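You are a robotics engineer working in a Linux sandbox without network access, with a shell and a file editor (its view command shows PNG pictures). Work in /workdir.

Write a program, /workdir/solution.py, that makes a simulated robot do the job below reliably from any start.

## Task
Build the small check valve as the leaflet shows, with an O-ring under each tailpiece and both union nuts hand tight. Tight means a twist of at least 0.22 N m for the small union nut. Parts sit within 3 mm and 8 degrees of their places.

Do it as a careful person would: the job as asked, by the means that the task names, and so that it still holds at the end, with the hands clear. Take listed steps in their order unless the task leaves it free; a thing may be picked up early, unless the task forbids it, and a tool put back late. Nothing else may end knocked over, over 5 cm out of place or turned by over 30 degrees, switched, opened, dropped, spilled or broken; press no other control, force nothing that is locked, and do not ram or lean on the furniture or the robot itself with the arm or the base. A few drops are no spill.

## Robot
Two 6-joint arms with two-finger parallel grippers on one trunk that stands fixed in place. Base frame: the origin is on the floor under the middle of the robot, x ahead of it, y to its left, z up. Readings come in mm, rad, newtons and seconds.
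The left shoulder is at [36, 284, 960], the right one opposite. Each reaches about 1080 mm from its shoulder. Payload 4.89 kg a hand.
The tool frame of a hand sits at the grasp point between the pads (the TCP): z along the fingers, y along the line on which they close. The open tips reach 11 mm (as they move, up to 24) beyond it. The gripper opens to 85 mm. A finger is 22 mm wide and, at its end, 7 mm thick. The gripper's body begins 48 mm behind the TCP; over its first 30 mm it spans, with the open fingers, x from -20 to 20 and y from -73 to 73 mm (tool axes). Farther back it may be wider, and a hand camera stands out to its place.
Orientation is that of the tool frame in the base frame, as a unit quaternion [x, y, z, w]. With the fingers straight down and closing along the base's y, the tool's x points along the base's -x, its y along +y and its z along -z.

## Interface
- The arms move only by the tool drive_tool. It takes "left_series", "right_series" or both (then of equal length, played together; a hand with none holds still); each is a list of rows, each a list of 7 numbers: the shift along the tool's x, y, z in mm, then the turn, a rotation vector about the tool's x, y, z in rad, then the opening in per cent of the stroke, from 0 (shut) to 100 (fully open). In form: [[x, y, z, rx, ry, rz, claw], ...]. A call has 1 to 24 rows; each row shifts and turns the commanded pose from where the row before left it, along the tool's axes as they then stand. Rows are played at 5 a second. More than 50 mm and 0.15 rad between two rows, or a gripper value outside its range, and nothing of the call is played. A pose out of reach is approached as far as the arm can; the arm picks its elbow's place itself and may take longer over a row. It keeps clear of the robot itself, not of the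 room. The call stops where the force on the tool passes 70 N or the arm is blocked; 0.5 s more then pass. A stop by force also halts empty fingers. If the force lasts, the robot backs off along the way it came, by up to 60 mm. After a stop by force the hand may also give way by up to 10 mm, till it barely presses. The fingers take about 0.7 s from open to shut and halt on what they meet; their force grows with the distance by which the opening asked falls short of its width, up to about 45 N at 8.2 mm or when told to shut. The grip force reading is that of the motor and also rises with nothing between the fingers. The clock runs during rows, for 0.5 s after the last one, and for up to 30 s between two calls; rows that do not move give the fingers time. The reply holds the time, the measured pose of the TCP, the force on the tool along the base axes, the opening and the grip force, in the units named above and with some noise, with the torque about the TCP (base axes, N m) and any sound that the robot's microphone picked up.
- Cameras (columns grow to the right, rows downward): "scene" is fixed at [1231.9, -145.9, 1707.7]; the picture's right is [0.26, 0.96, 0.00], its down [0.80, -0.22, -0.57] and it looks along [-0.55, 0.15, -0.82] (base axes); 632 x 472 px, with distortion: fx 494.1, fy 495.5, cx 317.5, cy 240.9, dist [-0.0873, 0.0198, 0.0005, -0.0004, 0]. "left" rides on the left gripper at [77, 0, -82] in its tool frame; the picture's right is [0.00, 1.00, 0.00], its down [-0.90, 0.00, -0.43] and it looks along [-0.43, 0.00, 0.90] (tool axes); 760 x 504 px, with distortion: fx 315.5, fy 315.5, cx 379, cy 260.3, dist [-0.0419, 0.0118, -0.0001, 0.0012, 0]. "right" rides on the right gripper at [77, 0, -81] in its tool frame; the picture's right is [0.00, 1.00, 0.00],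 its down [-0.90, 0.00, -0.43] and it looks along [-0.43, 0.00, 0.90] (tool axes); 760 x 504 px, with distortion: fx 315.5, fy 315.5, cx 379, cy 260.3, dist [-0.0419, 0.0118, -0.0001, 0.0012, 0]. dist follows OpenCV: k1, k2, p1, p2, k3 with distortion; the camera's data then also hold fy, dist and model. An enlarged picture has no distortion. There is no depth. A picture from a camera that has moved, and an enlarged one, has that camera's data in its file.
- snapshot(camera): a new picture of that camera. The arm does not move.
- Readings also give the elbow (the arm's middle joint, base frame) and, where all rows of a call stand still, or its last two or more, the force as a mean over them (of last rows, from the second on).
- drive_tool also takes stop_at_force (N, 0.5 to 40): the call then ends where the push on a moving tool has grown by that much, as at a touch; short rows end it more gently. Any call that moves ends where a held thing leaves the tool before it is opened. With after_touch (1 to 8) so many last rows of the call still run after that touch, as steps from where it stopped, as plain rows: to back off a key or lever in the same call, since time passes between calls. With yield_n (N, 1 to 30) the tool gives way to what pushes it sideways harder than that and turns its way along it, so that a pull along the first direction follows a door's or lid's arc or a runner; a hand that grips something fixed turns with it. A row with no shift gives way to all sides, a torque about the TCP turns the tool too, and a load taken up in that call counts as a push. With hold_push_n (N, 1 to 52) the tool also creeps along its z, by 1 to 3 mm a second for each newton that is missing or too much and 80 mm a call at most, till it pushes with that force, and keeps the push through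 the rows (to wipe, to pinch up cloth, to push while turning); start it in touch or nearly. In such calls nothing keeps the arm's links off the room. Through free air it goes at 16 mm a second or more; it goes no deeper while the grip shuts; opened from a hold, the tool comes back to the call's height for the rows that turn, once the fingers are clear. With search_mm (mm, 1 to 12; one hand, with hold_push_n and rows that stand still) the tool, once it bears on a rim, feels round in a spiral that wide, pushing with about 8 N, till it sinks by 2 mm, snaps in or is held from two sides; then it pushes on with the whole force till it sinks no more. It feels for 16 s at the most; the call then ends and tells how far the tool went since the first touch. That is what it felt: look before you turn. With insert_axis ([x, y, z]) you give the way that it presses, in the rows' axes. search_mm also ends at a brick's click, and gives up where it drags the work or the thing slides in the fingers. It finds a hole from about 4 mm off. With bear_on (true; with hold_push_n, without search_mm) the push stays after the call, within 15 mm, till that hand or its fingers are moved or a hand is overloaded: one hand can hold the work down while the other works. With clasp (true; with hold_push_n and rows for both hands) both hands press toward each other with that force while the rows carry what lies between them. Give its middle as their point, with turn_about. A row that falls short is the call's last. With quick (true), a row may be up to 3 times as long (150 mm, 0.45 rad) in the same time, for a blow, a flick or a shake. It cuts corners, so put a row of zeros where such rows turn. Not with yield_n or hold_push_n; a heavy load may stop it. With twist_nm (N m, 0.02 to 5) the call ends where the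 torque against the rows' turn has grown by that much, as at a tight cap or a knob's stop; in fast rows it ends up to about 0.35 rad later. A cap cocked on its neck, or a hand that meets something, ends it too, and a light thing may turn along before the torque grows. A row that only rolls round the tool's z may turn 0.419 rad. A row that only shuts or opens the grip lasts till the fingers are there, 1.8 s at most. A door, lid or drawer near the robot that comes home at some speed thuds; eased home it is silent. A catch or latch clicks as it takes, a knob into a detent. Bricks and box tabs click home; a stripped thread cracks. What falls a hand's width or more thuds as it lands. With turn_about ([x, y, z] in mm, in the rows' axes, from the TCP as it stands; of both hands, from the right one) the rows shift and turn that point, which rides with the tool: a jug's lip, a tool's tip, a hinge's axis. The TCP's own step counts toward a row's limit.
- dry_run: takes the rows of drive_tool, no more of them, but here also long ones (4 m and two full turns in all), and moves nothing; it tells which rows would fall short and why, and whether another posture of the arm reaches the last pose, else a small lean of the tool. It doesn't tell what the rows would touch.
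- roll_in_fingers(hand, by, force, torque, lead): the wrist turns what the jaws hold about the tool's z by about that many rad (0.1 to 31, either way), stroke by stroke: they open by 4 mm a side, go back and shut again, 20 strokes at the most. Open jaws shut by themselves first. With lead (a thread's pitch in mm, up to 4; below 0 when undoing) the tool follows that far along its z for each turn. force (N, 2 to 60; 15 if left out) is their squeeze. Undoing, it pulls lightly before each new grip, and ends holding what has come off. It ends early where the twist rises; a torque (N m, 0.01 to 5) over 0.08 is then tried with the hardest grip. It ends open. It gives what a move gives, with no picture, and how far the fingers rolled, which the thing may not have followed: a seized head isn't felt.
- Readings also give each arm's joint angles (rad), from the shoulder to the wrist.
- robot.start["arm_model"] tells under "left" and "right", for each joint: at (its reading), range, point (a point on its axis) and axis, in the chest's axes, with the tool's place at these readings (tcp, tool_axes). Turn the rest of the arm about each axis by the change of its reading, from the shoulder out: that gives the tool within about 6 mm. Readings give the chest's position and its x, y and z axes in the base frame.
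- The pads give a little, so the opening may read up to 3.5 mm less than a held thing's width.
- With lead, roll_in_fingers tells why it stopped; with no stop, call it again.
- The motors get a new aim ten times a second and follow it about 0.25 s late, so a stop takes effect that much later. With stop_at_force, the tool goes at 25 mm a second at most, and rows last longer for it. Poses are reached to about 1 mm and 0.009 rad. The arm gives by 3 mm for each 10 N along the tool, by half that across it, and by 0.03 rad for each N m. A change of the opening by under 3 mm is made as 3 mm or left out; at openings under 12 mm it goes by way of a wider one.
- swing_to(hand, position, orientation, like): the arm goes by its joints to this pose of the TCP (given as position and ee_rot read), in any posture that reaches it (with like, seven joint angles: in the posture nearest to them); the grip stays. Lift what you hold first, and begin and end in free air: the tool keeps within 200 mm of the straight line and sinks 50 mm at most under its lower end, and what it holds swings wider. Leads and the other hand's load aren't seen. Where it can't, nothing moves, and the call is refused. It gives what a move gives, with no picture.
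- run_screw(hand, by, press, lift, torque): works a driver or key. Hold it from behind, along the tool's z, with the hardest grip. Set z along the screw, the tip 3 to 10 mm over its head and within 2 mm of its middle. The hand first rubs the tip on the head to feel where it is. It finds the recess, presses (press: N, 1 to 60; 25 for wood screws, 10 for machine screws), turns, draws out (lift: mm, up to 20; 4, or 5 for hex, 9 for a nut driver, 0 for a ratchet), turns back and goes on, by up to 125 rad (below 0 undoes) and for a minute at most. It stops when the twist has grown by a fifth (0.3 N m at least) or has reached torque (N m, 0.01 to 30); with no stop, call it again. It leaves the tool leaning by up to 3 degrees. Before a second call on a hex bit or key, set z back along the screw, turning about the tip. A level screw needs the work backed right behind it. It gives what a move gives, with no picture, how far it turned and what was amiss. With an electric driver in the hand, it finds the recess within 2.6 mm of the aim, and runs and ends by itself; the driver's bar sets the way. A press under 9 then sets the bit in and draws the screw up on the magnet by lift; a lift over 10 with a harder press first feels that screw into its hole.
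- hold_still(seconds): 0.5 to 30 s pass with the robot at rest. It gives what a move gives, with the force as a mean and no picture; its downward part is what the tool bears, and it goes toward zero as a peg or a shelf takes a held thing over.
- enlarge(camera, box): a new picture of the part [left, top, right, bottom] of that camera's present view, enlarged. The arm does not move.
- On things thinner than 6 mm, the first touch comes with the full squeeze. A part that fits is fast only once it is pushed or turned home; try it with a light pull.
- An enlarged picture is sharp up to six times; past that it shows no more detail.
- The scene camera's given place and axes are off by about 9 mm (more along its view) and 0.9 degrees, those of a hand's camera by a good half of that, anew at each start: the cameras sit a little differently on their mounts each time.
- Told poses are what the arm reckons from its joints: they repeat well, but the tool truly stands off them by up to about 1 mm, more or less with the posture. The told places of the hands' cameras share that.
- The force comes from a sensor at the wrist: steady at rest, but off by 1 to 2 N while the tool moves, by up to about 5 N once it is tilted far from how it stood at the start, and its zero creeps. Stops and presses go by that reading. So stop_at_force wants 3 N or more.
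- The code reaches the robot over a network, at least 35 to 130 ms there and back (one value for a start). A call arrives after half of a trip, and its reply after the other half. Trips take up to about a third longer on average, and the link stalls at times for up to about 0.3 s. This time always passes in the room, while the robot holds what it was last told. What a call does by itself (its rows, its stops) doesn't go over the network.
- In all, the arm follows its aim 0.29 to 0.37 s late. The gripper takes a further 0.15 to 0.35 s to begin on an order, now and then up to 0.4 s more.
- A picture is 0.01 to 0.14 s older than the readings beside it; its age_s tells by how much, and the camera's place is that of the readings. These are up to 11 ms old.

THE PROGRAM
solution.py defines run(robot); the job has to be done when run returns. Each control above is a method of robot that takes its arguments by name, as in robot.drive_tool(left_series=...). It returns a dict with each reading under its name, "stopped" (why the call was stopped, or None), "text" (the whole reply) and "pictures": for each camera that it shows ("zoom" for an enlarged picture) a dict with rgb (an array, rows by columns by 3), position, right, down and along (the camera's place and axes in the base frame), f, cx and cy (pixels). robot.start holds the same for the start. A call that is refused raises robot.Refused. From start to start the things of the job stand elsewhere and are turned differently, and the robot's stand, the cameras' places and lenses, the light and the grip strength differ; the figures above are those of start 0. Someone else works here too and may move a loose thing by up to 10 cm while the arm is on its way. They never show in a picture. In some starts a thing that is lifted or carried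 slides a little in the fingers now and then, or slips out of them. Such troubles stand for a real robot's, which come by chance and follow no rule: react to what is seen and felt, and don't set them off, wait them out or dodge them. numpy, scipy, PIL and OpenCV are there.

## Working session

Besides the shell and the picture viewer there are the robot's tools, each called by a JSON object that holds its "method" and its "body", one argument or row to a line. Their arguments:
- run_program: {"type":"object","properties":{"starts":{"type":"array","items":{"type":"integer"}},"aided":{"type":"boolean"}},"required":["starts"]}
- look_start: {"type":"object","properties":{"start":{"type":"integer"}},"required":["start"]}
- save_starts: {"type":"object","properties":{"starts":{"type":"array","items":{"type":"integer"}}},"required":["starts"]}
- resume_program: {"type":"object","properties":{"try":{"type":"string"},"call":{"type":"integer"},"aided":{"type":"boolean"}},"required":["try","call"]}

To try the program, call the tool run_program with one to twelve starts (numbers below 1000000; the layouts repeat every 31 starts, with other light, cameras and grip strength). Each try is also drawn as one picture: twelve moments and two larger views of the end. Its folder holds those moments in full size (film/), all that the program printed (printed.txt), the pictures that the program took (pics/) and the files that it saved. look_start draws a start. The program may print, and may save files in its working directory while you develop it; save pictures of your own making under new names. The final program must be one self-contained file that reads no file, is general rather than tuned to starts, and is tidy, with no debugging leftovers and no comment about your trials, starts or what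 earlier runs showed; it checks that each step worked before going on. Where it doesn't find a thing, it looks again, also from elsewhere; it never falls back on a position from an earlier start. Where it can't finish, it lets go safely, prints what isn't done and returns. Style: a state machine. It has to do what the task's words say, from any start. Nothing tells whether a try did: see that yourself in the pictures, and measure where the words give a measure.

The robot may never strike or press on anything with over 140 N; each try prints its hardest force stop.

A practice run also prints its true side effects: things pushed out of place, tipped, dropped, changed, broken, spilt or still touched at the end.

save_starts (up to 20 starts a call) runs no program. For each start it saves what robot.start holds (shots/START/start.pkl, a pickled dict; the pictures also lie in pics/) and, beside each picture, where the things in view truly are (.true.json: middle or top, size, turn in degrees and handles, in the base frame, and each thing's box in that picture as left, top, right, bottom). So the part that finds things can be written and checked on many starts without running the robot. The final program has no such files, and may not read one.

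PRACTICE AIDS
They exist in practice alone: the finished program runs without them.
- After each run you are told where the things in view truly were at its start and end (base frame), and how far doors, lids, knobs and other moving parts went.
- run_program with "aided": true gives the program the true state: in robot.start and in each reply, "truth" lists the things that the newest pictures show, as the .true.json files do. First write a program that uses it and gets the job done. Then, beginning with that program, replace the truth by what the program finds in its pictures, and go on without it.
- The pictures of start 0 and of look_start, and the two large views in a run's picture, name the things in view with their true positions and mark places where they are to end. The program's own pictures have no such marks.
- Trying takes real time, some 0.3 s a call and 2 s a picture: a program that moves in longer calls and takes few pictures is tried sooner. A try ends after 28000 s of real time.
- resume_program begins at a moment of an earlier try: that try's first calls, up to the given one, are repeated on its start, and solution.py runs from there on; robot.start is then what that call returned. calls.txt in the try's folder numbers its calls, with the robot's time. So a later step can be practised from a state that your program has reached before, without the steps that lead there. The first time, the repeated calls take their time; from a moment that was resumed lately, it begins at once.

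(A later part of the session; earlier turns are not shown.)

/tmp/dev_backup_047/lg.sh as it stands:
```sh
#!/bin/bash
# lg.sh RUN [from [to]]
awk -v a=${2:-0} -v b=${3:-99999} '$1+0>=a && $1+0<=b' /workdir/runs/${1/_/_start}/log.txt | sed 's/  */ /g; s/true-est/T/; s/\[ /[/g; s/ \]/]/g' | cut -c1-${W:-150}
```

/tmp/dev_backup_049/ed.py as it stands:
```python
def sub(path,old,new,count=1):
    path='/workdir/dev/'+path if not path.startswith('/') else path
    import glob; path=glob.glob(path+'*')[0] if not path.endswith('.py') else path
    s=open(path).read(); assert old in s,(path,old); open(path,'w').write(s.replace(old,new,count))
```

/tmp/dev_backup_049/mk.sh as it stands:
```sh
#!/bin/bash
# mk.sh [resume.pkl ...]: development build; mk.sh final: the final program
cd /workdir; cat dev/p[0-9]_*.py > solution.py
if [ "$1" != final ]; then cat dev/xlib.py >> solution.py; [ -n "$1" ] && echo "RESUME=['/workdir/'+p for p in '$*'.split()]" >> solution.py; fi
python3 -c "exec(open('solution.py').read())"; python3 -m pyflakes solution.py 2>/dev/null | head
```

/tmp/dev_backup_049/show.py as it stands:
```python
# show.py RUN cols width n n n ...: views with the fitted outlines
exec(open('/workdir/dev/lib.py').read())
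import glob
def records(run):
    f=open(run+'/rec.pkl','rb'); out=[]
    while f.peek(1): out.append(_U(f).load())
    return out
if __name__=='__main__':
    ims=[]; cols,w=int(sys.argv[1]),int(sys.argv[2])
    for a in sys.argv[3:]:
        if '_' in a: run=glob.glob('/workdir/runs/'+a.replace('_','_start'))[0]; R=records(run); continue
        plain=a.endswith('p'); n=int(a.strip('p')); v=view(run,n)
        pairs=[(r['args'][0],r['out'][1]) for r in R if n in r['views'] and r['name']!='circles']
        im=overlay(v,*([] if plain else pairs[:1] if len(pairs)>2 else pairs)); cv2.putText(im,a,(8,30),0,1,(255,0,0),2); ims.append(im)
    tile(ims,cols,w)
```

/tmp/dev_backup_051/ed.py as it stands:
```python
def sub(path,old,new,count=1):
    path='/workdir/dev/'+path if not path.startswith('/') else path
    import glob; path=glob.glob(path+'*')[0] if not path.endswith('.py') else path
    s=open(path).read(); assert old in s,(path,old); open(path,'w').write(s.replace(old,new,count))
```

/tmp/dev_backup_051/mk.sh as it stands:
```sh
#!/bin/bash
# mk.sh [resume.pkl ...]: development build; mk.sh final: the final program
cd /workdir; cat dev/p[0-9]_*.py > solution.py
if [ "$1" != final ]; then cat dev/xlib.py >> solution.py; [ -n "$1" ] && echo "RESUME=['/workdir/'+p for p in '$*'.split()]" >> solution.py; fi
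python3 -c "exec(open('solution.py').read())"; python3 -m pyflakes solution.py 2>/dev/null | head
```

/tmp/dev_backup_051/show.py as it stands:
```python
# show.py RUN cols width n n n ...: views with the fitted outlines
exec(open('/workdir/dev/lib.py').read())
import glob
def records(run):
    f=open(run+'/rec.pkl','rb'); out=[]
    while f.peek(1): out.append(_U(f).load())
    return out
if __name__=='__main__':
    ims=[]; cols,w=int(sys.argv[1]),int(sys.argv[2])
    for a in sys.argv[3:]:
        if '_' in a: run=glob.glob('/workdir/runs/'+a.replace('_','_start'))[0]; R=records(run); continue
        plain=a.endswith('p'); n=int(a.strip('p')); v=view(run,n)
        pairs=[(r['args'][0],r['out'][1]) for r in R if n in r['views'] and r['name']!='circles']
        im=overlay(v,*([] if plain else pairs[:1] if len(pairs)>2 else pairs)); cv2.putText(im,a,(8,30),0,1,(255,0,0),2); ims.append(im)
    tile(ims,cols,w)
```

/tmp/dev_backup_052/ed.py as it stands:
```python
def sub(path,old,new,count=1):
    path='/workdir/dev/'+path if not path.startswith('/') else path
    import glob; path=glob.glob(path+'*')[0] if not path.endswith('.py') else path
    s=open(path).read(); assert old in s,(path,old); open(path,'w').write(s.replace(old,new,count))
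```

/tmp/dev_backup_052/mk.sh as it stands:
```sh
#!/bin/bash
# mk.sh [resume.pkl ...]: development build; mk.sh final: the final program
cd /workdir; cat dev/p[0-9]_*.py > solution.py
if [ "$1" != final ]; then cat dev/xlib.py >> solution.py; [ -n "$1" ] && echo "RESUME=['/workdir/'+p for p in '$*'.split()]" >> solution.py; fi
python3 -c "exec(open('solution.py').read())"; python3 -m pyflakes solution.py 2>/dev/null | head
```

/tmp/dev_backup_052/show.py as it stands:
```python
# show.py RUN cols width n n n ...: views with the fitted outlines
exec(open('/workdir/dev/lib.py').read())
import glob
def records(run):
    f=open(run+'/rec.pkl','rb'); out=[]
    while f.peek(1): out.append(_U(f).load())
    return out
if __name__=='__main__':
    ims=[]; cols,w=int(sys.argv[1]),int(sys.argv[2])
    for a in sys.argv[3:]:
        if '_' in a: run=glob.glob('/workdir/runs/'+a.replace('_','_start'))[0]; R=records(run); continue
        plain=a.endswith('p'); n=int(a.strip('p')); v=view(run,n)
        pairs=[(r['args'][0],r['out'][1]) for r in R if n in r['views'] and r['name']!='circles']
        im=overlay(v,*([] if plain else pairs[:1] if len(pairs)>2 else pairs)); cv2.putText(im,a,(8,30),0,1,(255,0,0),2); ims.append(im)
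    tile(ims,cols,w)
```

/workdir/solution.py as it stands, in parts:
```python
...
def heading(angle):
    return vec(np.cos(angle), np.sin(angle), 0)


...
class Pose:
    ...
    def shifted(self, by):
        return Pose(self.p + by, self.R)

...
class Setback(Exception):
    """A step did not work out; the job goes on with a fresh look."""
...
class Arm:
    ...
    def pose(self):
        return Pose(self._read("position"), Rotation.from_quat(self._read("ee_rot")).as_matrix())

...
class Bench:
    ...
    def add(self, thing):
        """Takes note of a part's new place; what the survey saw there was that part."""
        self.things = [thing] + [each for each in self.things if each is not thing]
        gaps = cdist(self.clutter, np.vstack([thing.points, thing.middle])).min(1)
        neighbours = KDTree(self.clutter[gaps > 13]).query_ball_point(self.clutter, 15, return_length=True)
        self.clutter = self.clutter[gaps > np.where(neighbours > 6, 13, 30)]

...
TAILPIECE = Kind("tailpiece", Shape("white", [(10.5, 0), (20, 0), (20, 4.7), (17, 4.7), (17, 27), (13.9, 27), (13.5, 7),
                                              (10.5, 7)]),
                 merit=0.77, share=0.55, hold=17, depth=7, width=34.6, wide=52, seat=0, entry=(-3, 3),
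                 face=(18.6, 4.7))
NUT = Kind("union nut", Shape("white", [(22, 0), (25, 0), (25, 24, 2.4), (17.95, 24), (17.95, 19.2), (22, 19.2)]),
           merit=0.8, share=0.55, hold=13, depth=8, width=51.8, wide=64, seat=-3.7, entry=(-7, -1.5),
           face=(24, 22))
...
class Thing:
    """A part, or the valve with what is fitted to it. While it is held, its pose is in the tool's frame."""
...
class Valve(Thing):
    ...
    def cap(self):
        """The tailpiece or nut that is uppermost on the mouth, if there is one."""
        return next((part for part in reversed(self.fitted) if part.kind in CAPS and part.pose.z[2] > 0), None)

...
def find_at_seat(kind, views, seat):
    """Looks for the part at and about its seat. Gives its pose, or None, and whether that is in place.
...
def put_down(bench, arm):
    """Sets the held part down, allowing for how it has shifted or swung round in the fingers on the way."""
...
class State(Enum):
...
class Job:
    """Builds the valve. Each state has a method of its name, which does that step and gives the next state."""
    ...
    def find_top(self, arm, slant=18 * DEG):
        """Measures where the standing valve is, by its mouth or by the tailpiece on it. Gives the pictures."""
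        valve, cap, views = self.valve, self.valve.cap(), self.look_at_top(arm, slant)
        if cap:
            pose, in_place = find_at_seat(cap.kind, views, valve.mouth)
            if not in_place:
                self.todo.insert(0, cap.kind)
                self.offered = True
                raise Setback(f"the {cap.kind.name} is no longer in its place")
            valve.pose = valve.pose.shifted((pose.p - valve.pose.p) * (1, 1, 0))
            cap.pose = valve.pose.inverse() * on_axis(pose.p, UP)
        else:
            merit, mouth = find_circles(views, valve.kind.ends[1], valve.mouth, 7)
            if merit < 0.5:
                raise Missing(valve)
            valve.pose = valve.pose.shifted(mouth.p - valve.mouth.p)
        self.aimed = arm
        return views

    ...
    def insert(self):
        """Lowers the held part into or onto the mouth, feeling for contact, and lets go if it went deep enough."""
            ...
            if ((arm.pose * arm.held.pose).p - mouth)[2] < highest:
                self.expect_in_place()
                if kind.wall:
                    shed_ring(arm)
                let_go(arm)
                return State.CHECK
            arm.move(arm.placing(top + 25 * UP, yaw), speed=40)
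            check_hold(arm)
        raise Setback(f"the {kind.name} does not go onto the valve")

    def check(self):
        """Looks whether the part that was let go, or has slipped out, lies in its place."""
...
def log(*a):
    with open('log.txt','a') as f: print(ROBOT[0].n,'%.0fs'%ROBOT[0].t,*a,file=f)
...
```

```bash
cd /workdir; cat dev/lg.sh; cat runs/054_start240/printed.txt; grep -n "==\|PRINT\|SETBACK" runs/054_start240/log.txt | sed -n 1,120p
```

```text
#!/bin/bash
# lg.sh RUN [from [to]]: repeated fits of the same pictures are cut down to the best one
awk -v a=${2:-0} -v b=${3:-99999} '$1+0>=a && $1+0<=b' /workdir/runs/${1/_/_start}/log.txt | sed 's/  */ /g; s/true-est/T/; s/\[ /[/g; s/ \]/]/g' | python3 -c "
import sys,re
last=None;best=None
for l in sys.stdin:
    m=re.match(r'\d+ \d+s (measure \S+ \[[^\]]*\]|(?:sight|shed|pick|hold|measure_hold|face_nut|check_hold) \S+ \d+) (\d\.\d+)',l)
    key=m and m.group(1)
    if best and key!=last: print(best[1],end=''); best=None
    if m:
        if not best or float(m.group(2))>best[0]: best=(float(m.group(2)),l)
    else: print(l,end='')
    last=key
if best: print(best[1],end='')
" | cut -c1-${W:-150}
fetch: the union nut is no longer at [870. -65. 782.]
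nut tight at 0.36 N m
insert: the union nut does not go onto the valve
fetch: the tailpiece is no longer in its place
fetch: the tailpiece is no longer in its place
nut tight at 0.41 N m
1:0 0s == CALIBRATE cage
2:41 74s == SURVEY cage
4:62 107s == STAND cage
12:84 154s == STAND cage
16:94 168s == FETCH cage
25:118 199s == INSERT cage
28:131 219s == CHECK cage
33:137 228s == FETCH ball
40:158 258s == INSERT ball
43:166 268s == CHECK ball
48:172 276s == FETCH seat seal
55:197 307s == INSERT seat seal
58:205 317s == CHECK seat seal
60:211 326s == FETCH carrier
68:232 354s == INSERT carrier
71:240 366s == CHECK carrier
76:246 373s == PRESS carrier
80:256 392s == FETCH O-ring
87:277 421s == INSERT O-ring
95:290 436s == CHECK O-ring
97:296 444s == PRESS O-ring
101:305 461s == FETCH tailpiece
110:326 492s == INSERT tailpiece
113:335 504s == CHECK tailpiece
117:341 512s == FETCH union nut
125:357 537s PRINT fetch: the union nut is no longer at [870. -65. 782.]
126:357 537s SETBACK
127:357 537s == RECOVER union nut
128:360 546s == SURVEY union nut
130:383 583s == STAND union nut
132:390 600s == FETCH union nut
142:411 632s == INSERT union nut
146:423 650s == CHECK union nut
150:429 659s == SCREW union nut
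155:465 726s == TIGHTEN union nut
167:499 789s PRINT nut tight at 0.36 N m
168:499 789s == TURN_OVER O-ring
172:517 835s == STAND O-ring
174:524 846s == FETCH O-ring
181:545 878s == INSERT O-ring
192:564 899s == CHECK O-ring
194:571 910s == PRESS O-ring
198:580 927s == FETCH tailpiece
206:601 961s == INSERT tailpiece
213:625 990s == CHECK tailpiece
217:631 997s == FETCH union nut
230:664 1060s == FETCH union nut
240:685 1095s == INSERT union nut
252:711 1134s PRINT insert: the union nut does not go onto the valve
253:711 1134s SETBACK
254:711 1134s == RECOVER union nut
257:721 1154s == SURVEY union nut
259:744 1193s == STAND union nut
260:744 1193s == CHECK union nut
273:750 1208s == FETCH union nut
286:756 1218s PRINT fetch: the tailpiece is no longer in its place
287:756 1218s SETBACK
288:756 1218s == RECOVER tailpiece
289:759 1227s == SURVEY tailpiece
291:780 1261s == STAND tailpiece
292:780 1261s == CHECK tailpiece
296:786 1282s == FETCH union nut
309:792 1291s PRINT fetch: the tailpiece is no longer in its place
310:792 1291s SETBACK
311:792 1291s == RECOVER tailpiece
312:795 1300s == SURVEY tailpiece
314:816 1334s == STAND tailpiece
315:816 1334s == CHECK tailpiece
328:822 1354s == FETCH tailpiece
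335:839 1379s == INSERT tailpiece
339:853 1397s == CHECK tailpiece
343:859 1405s == FETCH union nut
353:881 1445s == INSERT union nut
357:891 1462s == CHECK union nut
361:897 1473s == SCREW union nut
366:936 1545s == TIGHTEN union nut
378:965 1605s PRINT nut tight at 0.41 N m
379:965 1605s == TURN_OVER 
385:985 1652s == STAND 
387:992 1663s == FINISH 
```

```bash
cd /workdir; W=190 dev/lg.sh 054_240 580 900
```

```text
580 927s == FETCH tailpiece
586 937s circles 10.5 [134, 135] 0.83 [688.2 -110. 902.9] d [0.3 0.5]
593 949s measure TAILPIECE [136, 137] 0.75 [532.1 -94. 770.8] d [-0.2 -1.3 0.3] [0.1 -0.1] T [-0.1 1.1 -1.3] t0
593 949s grasp left cost -2 lean 0 tilt 0 0.3s
596 954s pick TAILPIECE 138 0.80 d(tool) [0.5 0. 0.1] [0. -0.2] w 52.0 T [0.3 0.7 -1.1] t0
598 958s feel pick False short [-0.4 -0.1 -0.] at [531.8 -94.2 803.6] w 52.0
601 961s sight TAILPIECE 139 0.76 d(tool) [0.3 -0.7 0.3] [0.3 -0.4] w 34.4 T [0. 0.6 -0.7] t0
601 961s == INSERT tailpiece
604 965s sight TAILPIECE 140 0.67 d(tool) [4. -0.7 -0.4] [-2.9 0.2] w 34.0 T [4.2 -1.5 -4.6] t0
607 968s feel insert True short [-0. -0.1 7.9] at [691.1 -111.6 940.8] w 34.0
609 970s sight TAILPIECE 142 0.63 d(tool) [-2.1 0.6 -0.8] [-3.7 -2.1] w 34.0 T [1.8 0.1 -5.2] t3
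615 979s circles 10.5 [143, 144] 0.84 [687.9 -110.7 902.9] d [-0.2 -0.8]
618 982s sight TAILPIECE 145 0.77 d(tool) [0.2 0. -0.3] [-0.4 -0.3] w 34.0 T [0.6 2.1 -0.2] t0
623 987s feel insert True short [-0.3 0.5 3.7] at [687.6 -109.7 939.9] w 34.0
625 990s == CHECK tailpiece
631 997s measure TAILPIECE [147, 148] 0.64 [687.9 -109.6 902.9] d [-0.2 1. 0.] [-0.5 -0.5] T [0.3 0.7 0.6] t0
631 997s == FETCH union nut
638 1015s measure TAILPIECE [149, 150] 0.77 [687.9 -109.4 903.2] d [0.1 1.5 0.3] [0.4 0.6] T [0. 0.2 0.3] t0
645 1026s measure NUT [151, 152] 0.94 [989.3 -177.5 767.5] d [-0.1 1.1 -1.4] [16. 0.2] T [0.4 0.4 -0.1] t16
645 1026s grasp right cost 39 lean 35 tilt 19 0.3s
648 1030s pick NUT 153 0.97 d(tool) [-0.2 0.1 0.2] [-32.7 -0.] w 64.0 T [0.1 0.3 0.] t16
654 1038s feel pick False short [-0.1 -0. -0.] at [987.6 -177.5 794.9] w 64.0
657 1041s sight NUT 154 0.95 d(tool) [-0.4 0.3 0.6] [-32.8 0.1] w 52.0 T [-0.5 -0.4 1.2] t16
660 1052s sight NUT 155 0.96 d(tool) [-0. -0. -0.] [-32.8 0.1] w 52.0 T [-0.3 -0.2 0.5] t0
662 1057s feel put_down True short [-0.6 0.7 7.6] at [521.2 -155.2 796.] w 52.0
664 1060s == FETCH union nut
670 1072s measure TAILPIECE [156, 157] 0.68 [687.9 -109.5 903.] d [0.2 0.1 0.1] [0.6 0.8] T [-0. 0.3 0.6] t0
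677 1084s measure NUT [158, 159] 0.90 [529.3 -150.6 769.8] d [-0.4 -0.5 0.] [-0.1 0.3] T [-0.3 0.5 0.2] t0
677 1084s grasp right cost -2 lean 0 tilt 0 0.2s
680 1089s pick NUT 160 0.94 d(tool) [0.1 0.2 -0.1] [-0. -0.2] w 64.8 T [-0.1 0.4 0.] t0
682 1092s feel pick False short [0.3 -0. -0.8] at [529.6 -150.5 794.4] w 64.8
685 1095s sight NUT 161 0.85 d(tool) [0.1 -0.1 -0.1] [0.5 -0.1] w 52.0 T [0.4 -0.5 0.3] t0
685 1095s == INSERT union nut
688 1100s sight NUT 162 0.81 d(tool) [-0.2 -0. 0.1] [0.3 -0.1] w 52.0 T [-0.3 -0.1 -0.5] t1
692 1108s feel insert True short [0.7 0.1 6.5] at [688.9 -109.5 927.1] w 52.0
693 1108s sight NUT 164 0.64 d(tool) [0.1 0. -0.2] [-0. -0.1] w 52.0 T [0.6 -0.5 -0.6] t1
695 1111s sight NUT 165 0.79 d(tool) [-0.1 -0. 0.1] [0.3 -0.1] w 52.0 T [0.1 -0.5 -0.] t0
701 1121s measure TAILPIECE [166, 167] 0.76 [688.1 -109.6 903.1] d [0.3 -0. 0.2] [0.4 0.4] T [-0.2 0.5 -0.6] t0
704 1124s sight NUT 168 0.83 d(tool) [-0. 0. -0.] [0. 0.] w 52.0 T [0. -0.6 0.1] t0
708 1132s feel insert True short [-0. -0.2 7.] at [688.1 -110.1 927.5] w 52.0
709 1132s sight NUT 170 0.72 d(tool) [0.1 0. -0.1] [0. -0.1] w 52.0 T [0. -0.3 0.] t0
711 1134s sight NUT 171 0.82 d(tool) [-0.1 -0. 0.1] [0.1 0.1] w 52.0 T [0.4 -0.4 -0.2] t0
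711 1134s PRINT insert: the union nut does not go onto the valve
711 1134s SETBACK
711 1134s == RECOVER union nut
714 1140s sight NUT 172 0.84 d(tool) [0. 0. -0.] [0.3 -0.1] w 52.0 T [-0.2 -0.7 0.6] t0
716 1145s feel put_down True short [0.4 -0.8 7.6] at [531. -141.6 794.4] w 52.0
721 1154s == SURVEY union nut
744 1193s survey n nut [531 -142 782] t0 | body [687 -112 849] t0
744 1193s == STAND union nut
744 1193s == CHECK union nut
750 1208s measure NUT [179, 180] 0.50 [689.3 -107.8 895.7] d [2.2 5.4 -5.3] [-1.2 -16.7] T [-3. -0.7 -107.2] t180
750 1208s == FETCH union nut
756 1218s measure TAILPIECE [181, 182] 0.76 [687.8 -109.4 902.7] d [1.2 3.1 4.8] [0.8 0.7] T [-0. 0.2 0.8] t0
756 1218s PRINT fetch: the tailpiece is no longer in its place
756 1218s SETBACK
756 1218s == RECOVER tailpiece
759 1227s == SURVEY tailpiece
780 1261s survey n nut [529 -142 782] t0 | body [687 -112 849] t0 | piece [520 -220 780] t90
780 1261s == STAND tailpiece
780 1261s == CHECK tailpiece
786 1282s measure TAILPIECE [189, 190] 0.78 [688.1 -109.6 903.1] d [1.2 2.9 0.2] [0.4 0.6] T [-0.2 0.5 0.4] t0
786 1282s == FETCH union nut
792 1291s measure TAILPIECE [191, 192] 0.78 [688. -109.4 902.6] d [1.2 3.1 4.7] [0.5 0.6] T [-0.1 0.3 0.9] t0
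792 1291s PRINT fetch: the tailpiece is no longer in its place
792 1291s SETBACK
792 1291s == RECOVER tailpiece
795 1300s == SURVEY tailpiece
816 1334s survey n nut [529 -142 782] t0 | body [685 -112 849] t0 | piece [511 -219 791] t90
816 1334s == STAND tailpiece
816 1334s == CHECK tailpiece
822 1354s measure TAILPIECE [199, 200] 0.79 [688. -109.5 902.8] d [2.6 2.9 -0.1] [0.5 0.7] T [-0.1 0.4 0.7] t0
822 1354s == FETCH tailpiece
829 1366s measure TAILPIECE [201, 202] 0.72 [688.1 -109.4 903.2] d [0.1 0.1 0.4] [0.2 0.5] T [-0.2 0.2 0.3] t0
829 1366s grasp right cost -2 lean 0 tilt 1 0.2s
832 1370s pick TAILPIECE 203 0.83 d(tool) [0.1 0.2 0.1] [-0.1 0.] w 52.4 T [0. 0.2 0.4] t0
836 1375s feel pick False short [-0. 0.3 0.3] at [688.2 -108.8 936.4] w 52.4
839 1379s sight TAILPIECE 204 0.78 d(tool) [0.1 0.3 -0.1] [0.3 0.2] w 34.0 T [0. 0.3 0.4] t0
839 1379s == INSERT tailpiece
845 1388s circles 10.5 [205, 206] 0.96 [686.3 -112.3 902.9] d [0.8 0.]
848 1391s sight TAILPIECE 207 0.75 d(tool) [-0.1 -0.1 0.3] [0. 0.2] w 34.0 T [-0.2 -0.5 -0.3] t0
851 1394s feel insert True short [-0.2 0.5 3.3] at [686.1 -112.1 936.4] w 34.0
853 1397s == CHECK tailpiece
859 1405s measure TAILPIECE [209, 210] 0.79 [686. -112.3 902.7] d [-0.2 0.1 -0.2] [0.3 0.3] T [-0.1 0.2 0.8] t0
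859 1405s == FETCH union nut
865 1414s measure TAILPIECE [211, 212] 0.78 [686.1 -112.4 903.] d [-0.1 -0. 0.1] [0.2 0.5] T [-0.1 0.3 0.5] t0
872 1427s measure NUT [213, 214] 0.90 [530.6 -141.7 770.] d [1.1 0.7 -0.5] [-0. 0.2] T [0.4 0.6 -0.] t0
872 1427s grasp right cost 2 lean 0 tilt 0 0.3s
876 1439s pick NUT 215 0.89 d(tool) [0.3 0.4 0.2] [0.1 0.2] w 64.4 T [-0. 0.7 0.2] t0
878 1442s feel pick False short [-0.1 0.3 -0.1] at [530.5 -141.2 795.2] w 64.4
881 1445s sight NUT 216 0.87 d(tool) [0.4 0. 0.] [0.1 0.3] w 51.6 T [-0.2 -0.2 -0.2] t0
881 1445s == INSERT union nut
884 1450s sight NUT 217 0.84 d(tool) [-0. 0. 0.] [0.1 0.2] w 51.6 T [-0.5 -0.2 -0.5] t0
888 1459s feel insert True short [0.6 -0.4 3.8] at [685.9 -113.2 924.9] w 51.6
889 1459s sight NUT 219 0.71 d(tool) [0.1 0. -0.1] [-0. 0.3] w 51.6 T [-0.8 -0.3 0.2] t0
891 1462s == CHECK union nut
897 1473s measure NUT [220, 221] 0.75 [686.5 -112.2 899.7] d [0.5 0.2 0.5] [0.1 0.3] T [0.4 0.1 0.3] t0
897 1473s == SCREW union nut
```

```bash
cd /workdir; rm -rf /tmp/dev_backup_054; cp -r dev /tmp/dev_backup_054
python3 - <<'EOF'
exec(open('/workdir/dev/ed.py').read())
sub('p8_','''            pose, in_place = find_at_seat(cap.kind, views, valve.mouth)
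''','''            pose, in_place = find_at_seat(cap.kind, views, valve.pose * cap.pose)
''')
sub('p8_','''        raise Setback(f"the {kind.name} does not go onto the valve")

''','''        if kind is not NUT:
            raise Setback(f"the {kind.name} does not go onto the valve")
        return self.take_back_tailpiece(arm)

    def take_back_tailpiece(self, arm):
        """A tailpiece that stands off centre keeps the nut from its thread, so it has to be set on again."""
        print("insert: the union nut does not reach its thread")
        put_down(self.bench, arm)
        tailpiece = self.valve.fitted.pop()
        self.bench.add(Thing(tailpiece.kind, self.valve.pose * tailpiece.pose))
        self.todo.insert(0, tailpiece.kind)
        self.offered = False
        return State.FETCH

''')
EOF
awk 'length>120' dev/p[0-9]_*.py
dev/mk.sh
cat >> solution.py <<'EOF'
_INS=Job.insert; _DONE=set()
def _ins(s):
    if s.todo[0] is TAILPIECE and len(s.todo) not in _DONE:
        _DONE.add(len(s.todo)); arm=next(a for a in s.arms if a.held)
        if s.aimed is not arm: s.find_top(arm)
        s.valve.pose=s.valve.pose.shifted(3.0*heading(1.1*len(s.todo)+s.valve.pose.p[0])); log('  FORCED OFFSET')
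    return _INS(s)
Job.insert=_ins
EOF
python3 -c "exec(open('solution.py').read())"
```

```text
(no output)
```

{"method": "run_program", "body": {
  "starts": [240,241,244],
  "aided": true
}}

```text
start 240: the program ran to its end; ended at 1474 s after 908 calls; force stops 0; side effects: none; picture: runs/055_start240/film.png
truly, at the start (base frame, mm): clear valve body middle [618.0, -105.0, 822.0], turned -176.0 degrees; grey ball cage middle [752.0, -85.0, 796.0], turned 0.0 degrees; orange check ball middle [698.0, -165.0, 783.0], turned 97.0 degrees; thick seat seal middle [795.0, -160.0, 781.0], turned 0.0 degrees; small tailpiece middle [532.0, -93.0, 783.0], turned -19.0 degrees; small tailpiece middle [453.0, -6.0, 781.0], turned 173.0 degrees; white seat carrier middle [691.0, -23.0, 784.0], turned 137.0 degrees; thin o-ring middle [465.0, -65.0, 780.0], turned 0.0 degrees; small union nut middle [870.0, -65.0, 782.0], turned 0.0 degrees; thin o-ring middle [465.0, -150.0, 780.0], turned 0.0 degrees; small union nut middle [992.0, -177.0, 779.0], turned -71.0 degrees; clear check valve middle [550.0, 124.0, 791.0], turned 66.0 degrees; inlet union nut middle [495.0, 148.0, 791.0], turned -114.0 degrees; inlet tailpiece middle [478.0, 156.0, 791.0], turned 66.0 degrees; outlet union nut middle [606.0, 99.0, 791.0], turned 66.0 degrees; outlet tailpiece middle [623.0, 91.0, 791.0], turned -114.0 degrees
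truly, at the end (base frame, mm): clear valve body middle [691.0, -111.0, 851.0], turned 178.0 degrees; grey ball cage middle [691.0, -111.0, 846.0], turned -6.0 degrees; orange check ball middle [691.0, -111.0, 857.0], turned 133.0 degrees; thick seat seal middle [691.0, -111.0, 873.0], turned -3.0 degrees; small tailpiece middle [691.0, -110.0, 785.0], turned 90.0 degrees; small tailpiece middle [692.0, -111.0, 917.0], turned 106.0 degrees; white seat carrier middle [691.0, -111.0, 889.0], turned 134.0 degrees; small union nut middle [691.0, -111.0, 901.0], turned -169.0 degrees; small union nut middle [691.0, -111.0, 800.0], turned -158.0 degrees
truly, parts that move: desk sign back leaf turns from -20 (shut) to 0 (open) degrees: 0 at the start, 0 to 0 on the way, 0 at the end
insert: the union nut does not reach its thread
nut tight at 0.36 N m
insert: the union nut does not reach its thread
nut tight at 0.36 N m

start 241: the program ran to its end; ended at 1355 s after 807 calls; force stops 0; side effects: none; picture: runs/055_start241/film.png
truly, at the start (base frame, mm): clear valve body middle [714.0, 28.0, 823.0], turned -24.0 degrees; grey ball cage middle [740.0, -97.0, 795.0], turned -39.0 degrees; orange check ball middle [644.0, 66.0, 781.0], turned -28.0 degrees; thick seat seal middle [697.0, -145.0, 781.0], turned -45.0 degrees; small tailpiece middle [605.0, 166.0, 780.0], turned 54.0 degrees; small tailpiece middle [481.0, -8.0, 780.0], turned 177.0 degrees; white seat carrier middle [686.0, 103.0, 773.0], turned 155.0 degrees; thin o-ring middle [530.0, 156.0, 780.0], turned -45.0 degrees; small union nut middle [788.0, -165.0, 782.0], turned 100.0 degrees; thin o-ring middle [470.0, 95.0, 780.0], turned -45.0 degrees; small union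 nut middle [861.0, -301.0, 772.0], turned -48.0 degrees; inlet tailpiece middle [696.0, 303.0, 791.0], turned 21.0 degrees; inlet union nut middle [702.0, 286.0, 791.0], turned -159.0 degrees; clear check valve middle [724.0, 228.0, 791.0], turned 21.0 degrees; outlet union nut middle [746.0, 171.0, 791.0], turned 21.0 degrees; plywood valve board middle [665.0, -42.0, 769.0], turned -45.0 degrees
truly, at the end (base frame, mm): clear valve body middle [664.0, -42.0, 851.0], turned -35.0 degrees; grey ball cage middle [665.0, -42.0, 846.0], turned -36.0 degrees; thick seat seal middle [665.0, -41.0, 873.0], turned -44.0 degrees; small tailpiece middle [665.0, -41.0, 917.0], turned 22.0 degrees; white seat carrier middle [664.0, -42.0, 889.0], turned 158.0 degrees; small union nut middle [664.0, -42.0, 901.0], turned -14.0 degrees; small union nut middle [664.0, -42.0, 800.0], turned -151.0 degrees
nut tight at 0.39 N m
insert: the union nut does not reach its thread
nut tight at 0.36 N m

start 244: the program ran to its end; ended at 1653 s after 947 calls; force stops 0; side effects: none; picture: runs/055_start244/film.png
truly, at the start (base frame, mm): clear valve body middle [716.0, 228.0, 784.0], turned 0.0 degrees; grey ball cage middle [766.0, 74.0, 796.0], turned -55.0 degrees; orange check ball middle [651.0, 7.0, 783.0], turned 54.0 degrees; thick seat seal middle [795.0, -10.0, 781.0], turned 0.0 degrees; small tailpiece middle [523.0, -66.0, 780.0], turned 92.0 degrees; small tailpiece middle [527.0, 83.0, 783.0], turned -150.0 degrees; white seat carrier middle [618.0, 169.0, 775.0], turned 179.0 degrees; thin o-ring middle [465.0, 85.0, 780.0], turned 0.0 degrees; small union nut middle [836.0, 92.0, 782.0], turned -117.0 degrees; thin o-ring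 middle [465.0, 0.0, 780.0], turned 0.0 degrees; small union nut middle [976.0, 72.0, 782.0], turned 177.0 degrees; valve leaflet middle [528.0, 531.0, 893.0], turned 1.0 degrees; clear check valve middle [550.0, 274.0, 791.0], turned 66.0 degrees; outlet union nut middle [606.0, 249.0, 791.0], turned 66.0 degrees; outlet tailpiece middle [623.0, 241.0, 791.0], turned -114.0 degrees; red desk sign middle [779.0, 396.0, 807.0], turned -16.0 degrees
truly, at the end (base frame, mm): clear valve body middle [700.0, 40.0, 851.0], turned -46.0 degrees; small tailpiece middle [700.0, 41.0, 785.0], turned -23.0 degrees; small tailpiece middle [700.0, 41.0, 917.0], turned -162.0 degrees; white seat carrier middle [700.0, 40.0, 889.0], turned -15.0 degrees; thin o-ring middle [700.0, 40.0, 902.0], turned -3.0 degrees; small union nut middle [700.0, 40.0, 800.0], turned -32.0 degrees; small union nut middle [700.0, 40.0, 901.0], turned -3.0 degrees; valve leaflet middle [528.0, 531.0, 893.0], turned 1.0 degrees
truly, parts that move: desk sign back leaf turns from -20 (shut) to 0 (open) degrees: 0 at the start, 0 to 0 on the way, 0 at the end
fetch: the left hand cannot get at the carrier
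insert: the left arm was stopped: stopped in row 10 (left hand): the held thing left the tool; the commanded pose is now the measured one
nut tight at 0.37 N m
insert: the union nut does not reach its thread
nut tight at 0.37 N m
```

```bash
cd /workdir; for s in 240 241 244; do echo == $s; grep -n -A14 "does not reach its thread" runs/055_start$s/log.txt | grep -E "circles|PRINT|grasp" | cut -c1-130; done; W=150 dev/lg.sh 055_244 | grep -n -E "FORCED|PRINT" 
```

```text
== 240
141:390 585s PRINT insert: the union nut does not reach its thread
147-403 610s   grasp right cost -0 lean 0 tilt 1 0.2s
152-421 634s   circles 15.67 [111, 112] 0.92 [ 669.7 -100.6  876. ] d [0.4 3. ]
275:732 1154s PRINT insert: the union nut does not reach its thread
281-746 1183s   grasp right cost -1 lean 0 tilt 0 0.2s
286-760 1204s   circles 10.5 [186, 187] 0.87 [ 691.2 -109.7  903. ] d [ 0.4 -3. ]
== 241
233:625 1029s PRINT insert: the union nut does not reach its thread
== 244
301:769 1334s PRINT insert: the union nut does not reach its thread
307-783 1362s   grasp left cost -1 lean 0 tilt 1 0.3s
312-797 1383s   circles 10.5 [194, 195] 0.89 [611.6  40.1 901.1] d [0.6 3.1]
61:224 392s PRINT fetch: the left hand cannot get at the carrier
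132:433 752s FORCED OFFSET
146:476 824s PRINT insert: the left arm was stopped: stopped in row 10 (left hand): the held thing left the tool; the commanded pose is now the measured o
185:609 1076s PRINT nut tight at 0.37 N m
221:705 1240s FORCED OFFSET
243:769 1334s PRINT insert: the union nut does not reach its thread
289:916 1582s PRINT nut tight at 0.37 N m
```

```bash
cd /workdir; python3 dev/show.py 4 380 055_240 109 110 111 112 184 185 186 187; W=170 dev/lg.sh 055_241 560 720
```

```text
560 924s feel pick False short [0.1 0. 0.3] at [475.7 -13.9 798.] w 52.0
563 928s sight TAILPIECE 132 0.76 d(tool) [-0.2 0. -0.6] [-0.3 -0.7] w 34.4 T [0.7 -0. 0.1] t22
563 928s == INSERT tailpiece
563 928s FORCED OFFSET
566 932s sight TAILPIECE 133 0.76 d(tool) [0.1 0.2 -0.2] [-0.2 -0.8] w 34.4 T [1. 1.4 0.] t0
569 936s feel insert True short [-0.1 -0.1 3.5] at [666.6 -41.2 935.9] w 34.4
571 939s == CHECK tailpiece
577 948s measure TAILPIECE [135, 136] 0.76 [665.9 -41. 902.8] d [-0.5 0.2 5.] [0.4 -0.4] T [0. 0.1 0.7] t0
577 948s == FETCH union nut
584 964s measure TAILPIECE [137, 138] 0.61 [665.9 -40.6 903.1] d [0.4 0.5 0.3] [1.3 0.] T [-0.2 -0.5 0.4] t0
591 977s measure NUT [139, 140] 0.68 [860.7 -300.6 760.3] d [-0.7 0.9 0.3] [0.3 0.7] T [0.2 -0.5 -0.3] t0
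591 977s grasp right cost -2 lean 0 tilt 1 0.2s
594 982s pick NUT 141 0.93 d(tool) [0.5 0. -0.9] [0.8 -0.4] w 64.4 T [0.7 -0.5 -1.2] t0
596 985s feel pick False short [-0. 0.2 -0.6] at [860.8 -300.1 785.] w 64.4
599 989s sight NUT 142 0.83 d(tool) [0.7 0.2 -0.6] [0.6 -0.6] w 52.0 T [0.3 0.8 -0.6] t1
599 989s == INSERT union nut
602 995s sight NUT 143 0.82 d(tool) [0.1 0. -0.1] [0.6 -0.4] w 52.0 T [0.9 0.4 -0.8] t0
606 1004s feel insert True short [0.6 -0.3 8.2] at [667.5 -40.6 928.2] w 52.0
607 1004s sight NUT 145 0.64 d(tool) [0.1 -0.1 -0.1] [0.6 -0.3] w 52.0 T [0.6 -0.1 -1.1] t0
609 1006s sight NUT 146 0.83 d(tool) [-0.1 0. 0.2] [0.7 -0.4] w 52.0 T [0.2 0. -1.1] t0
615 1015s measure TAILPIECE [147, 148] 0.65 [665.9 -40.3 903.] d [0.3 0.1 4.9] [1.4 -0.3] T [-0.2 -0.6 0.5] t0
618 1018s sight NUT 149 0.81 d(tool) [0. 0. -0.] [0.6 -0.3] w 52.0 T [0. 0.3 -1.2] t1
622 1027s feel insert True short [0. -0.6 7.8] at [665.9 -39.9 927.9] w 52.0
623 1027s sight NUT 151 0.63 d(tool) [-0. -0. 0.] [0.2 -0.1] w 52.0 T [0.1 1. -1.7] t1
625 1029s sight NUT 152 0.82 d(tool) [-0.1 0. 0.1] [0.5 -0.3] w 52.0 T [0. -0.1 -1.5] t0
625 1029s PRINT insert: the union nut does not reach its thread
627 1035s sight NUT 153 0.83 d(tool) [0. 0. -0.] [0.5 -0.7] w 52.0 T [0.5 -0.1 -0.5] t0
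629 1039s feel put_down True short [1. 1.2 9.] at [538.4 57.7 795.4] w 52.0
631 1042s == FETCH tailpiece
638 1055s measure TAILPIECE [154, 155] 0.62 [666.1 -40.4 903.4] d [0.3 -0.1 0.3] [0.6 -0.4] T [-0.2 -0.5 0.1] t0
638 1055s grasp right cost -2 lean 0 tilt 1 0.2s
641 1062s pick TAILPIECE 156 0.78 d(tool) [0.4 0. -0.9] [-0.7 0.6] w 51.6 T [0.2 -0.4 -0.8] t0
643 1065s feel pick False short [0. -0.1 -0.2] at [666.4 -40.7 936.] w 51.6
646 1068s sight TAILPIECE 157 0.70 d(tool) [0.5 0.1 -1.1] [0.4 0.6] w 34.4 T [0.4 -0.2 -0.9] t0
646 1068s == INSERT tailpiece
652 1078s circles 10.5 [158, 159] 0.87 [665.2 -43.2 902.8] d [-0.6 -2.9]
655 1081s sight TAILPIECE 160 0.71 d(tool) [-0. 0.1 0.] [0.2 0.3] w 34.4 T [-0. 0.1 -1.] t0
658 1084s feel insert True short [-0.5 0.4 4.5] at [664.9 -42.3 936.1] w 34.4
660 1087s == CHECK tailpiece
666 1094s measure TAILPIECE [162, 163] 0.63 [664.1 -42.6 903.4] d [-0.9 0.9 0.5] [1. 1.1] T [0.7 0.4 0.1] t0
666 1094s == FETCH union nut
672 1103s measure TAILPIECE [164, 165] 0.64 [664.2 -42.5 903.3] d [0.3 0.4 -0.1] [0.8 1.1] T [0.6 0.3 0.2] t0
679 1114s measure NUT [166, 167] 0.78 [538. 56.9 770.3] d [0.4 -0.3 -0.8] [-0.1 0.6] T [0. -0.1 -0.3] t0
679 1114s grasp right cost -2 lean 0 tilt 1 0.2s
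682 1118s pick NUT 168 0.94 d(tool) [0.3 0. -0.5] [0.6 -0.4] w 64.0 T [0.3 0.1 -0.8] t0
684 1122s feel pick False short [0.8 0.5 0.4] at [538.8 57.7 796.] w 64.0
687 1125s sight NUT 169 0.86 d(tool) [-0.1 0. -0.6] [0.4 -0.8] w 51.6 T [0.2 0.1 -0.6] t0
687 1125s == INSERT union nut
690 1130s sight NUT 170 0.79 d(tool) [-0. 0. 0.] [0.2 -0.8] w 51.6 T [-0.1 0.3 -0.6] t0
694 1139s feel insert True short [-0.1 -0.6 4.8] at [664.8 -42.6 925.8] w 51.6
695 1139s sight NUT 172 0.62 d(tool) [0.2 0. -0.2] [0.1 -0.8] w 51.6 T [0.1 0.2 -0.8] t0
697 1142s == CHECK union nut
703 1152s measure NUT [173, 174] 0.58 [664. -44. 900.3] d [-0.2 -1.1 11.2] [0.3 1.9] T [-0. -0.4 -0.3] t0
703 1152s == SCREW union nut
710 1168s sight NUT 175 0.69 d(tool) [-0. 0.8 0.6] [-0.1 0.1] w 64.0 T [0.6 0.5 0.3] t0
719 1184s sight NUT 176 0.60 d(tool) [0.4 -0.6 -0.2] [-0.1 0.4] w 64.4 T [0.9 0.5 -0.2] t0
```

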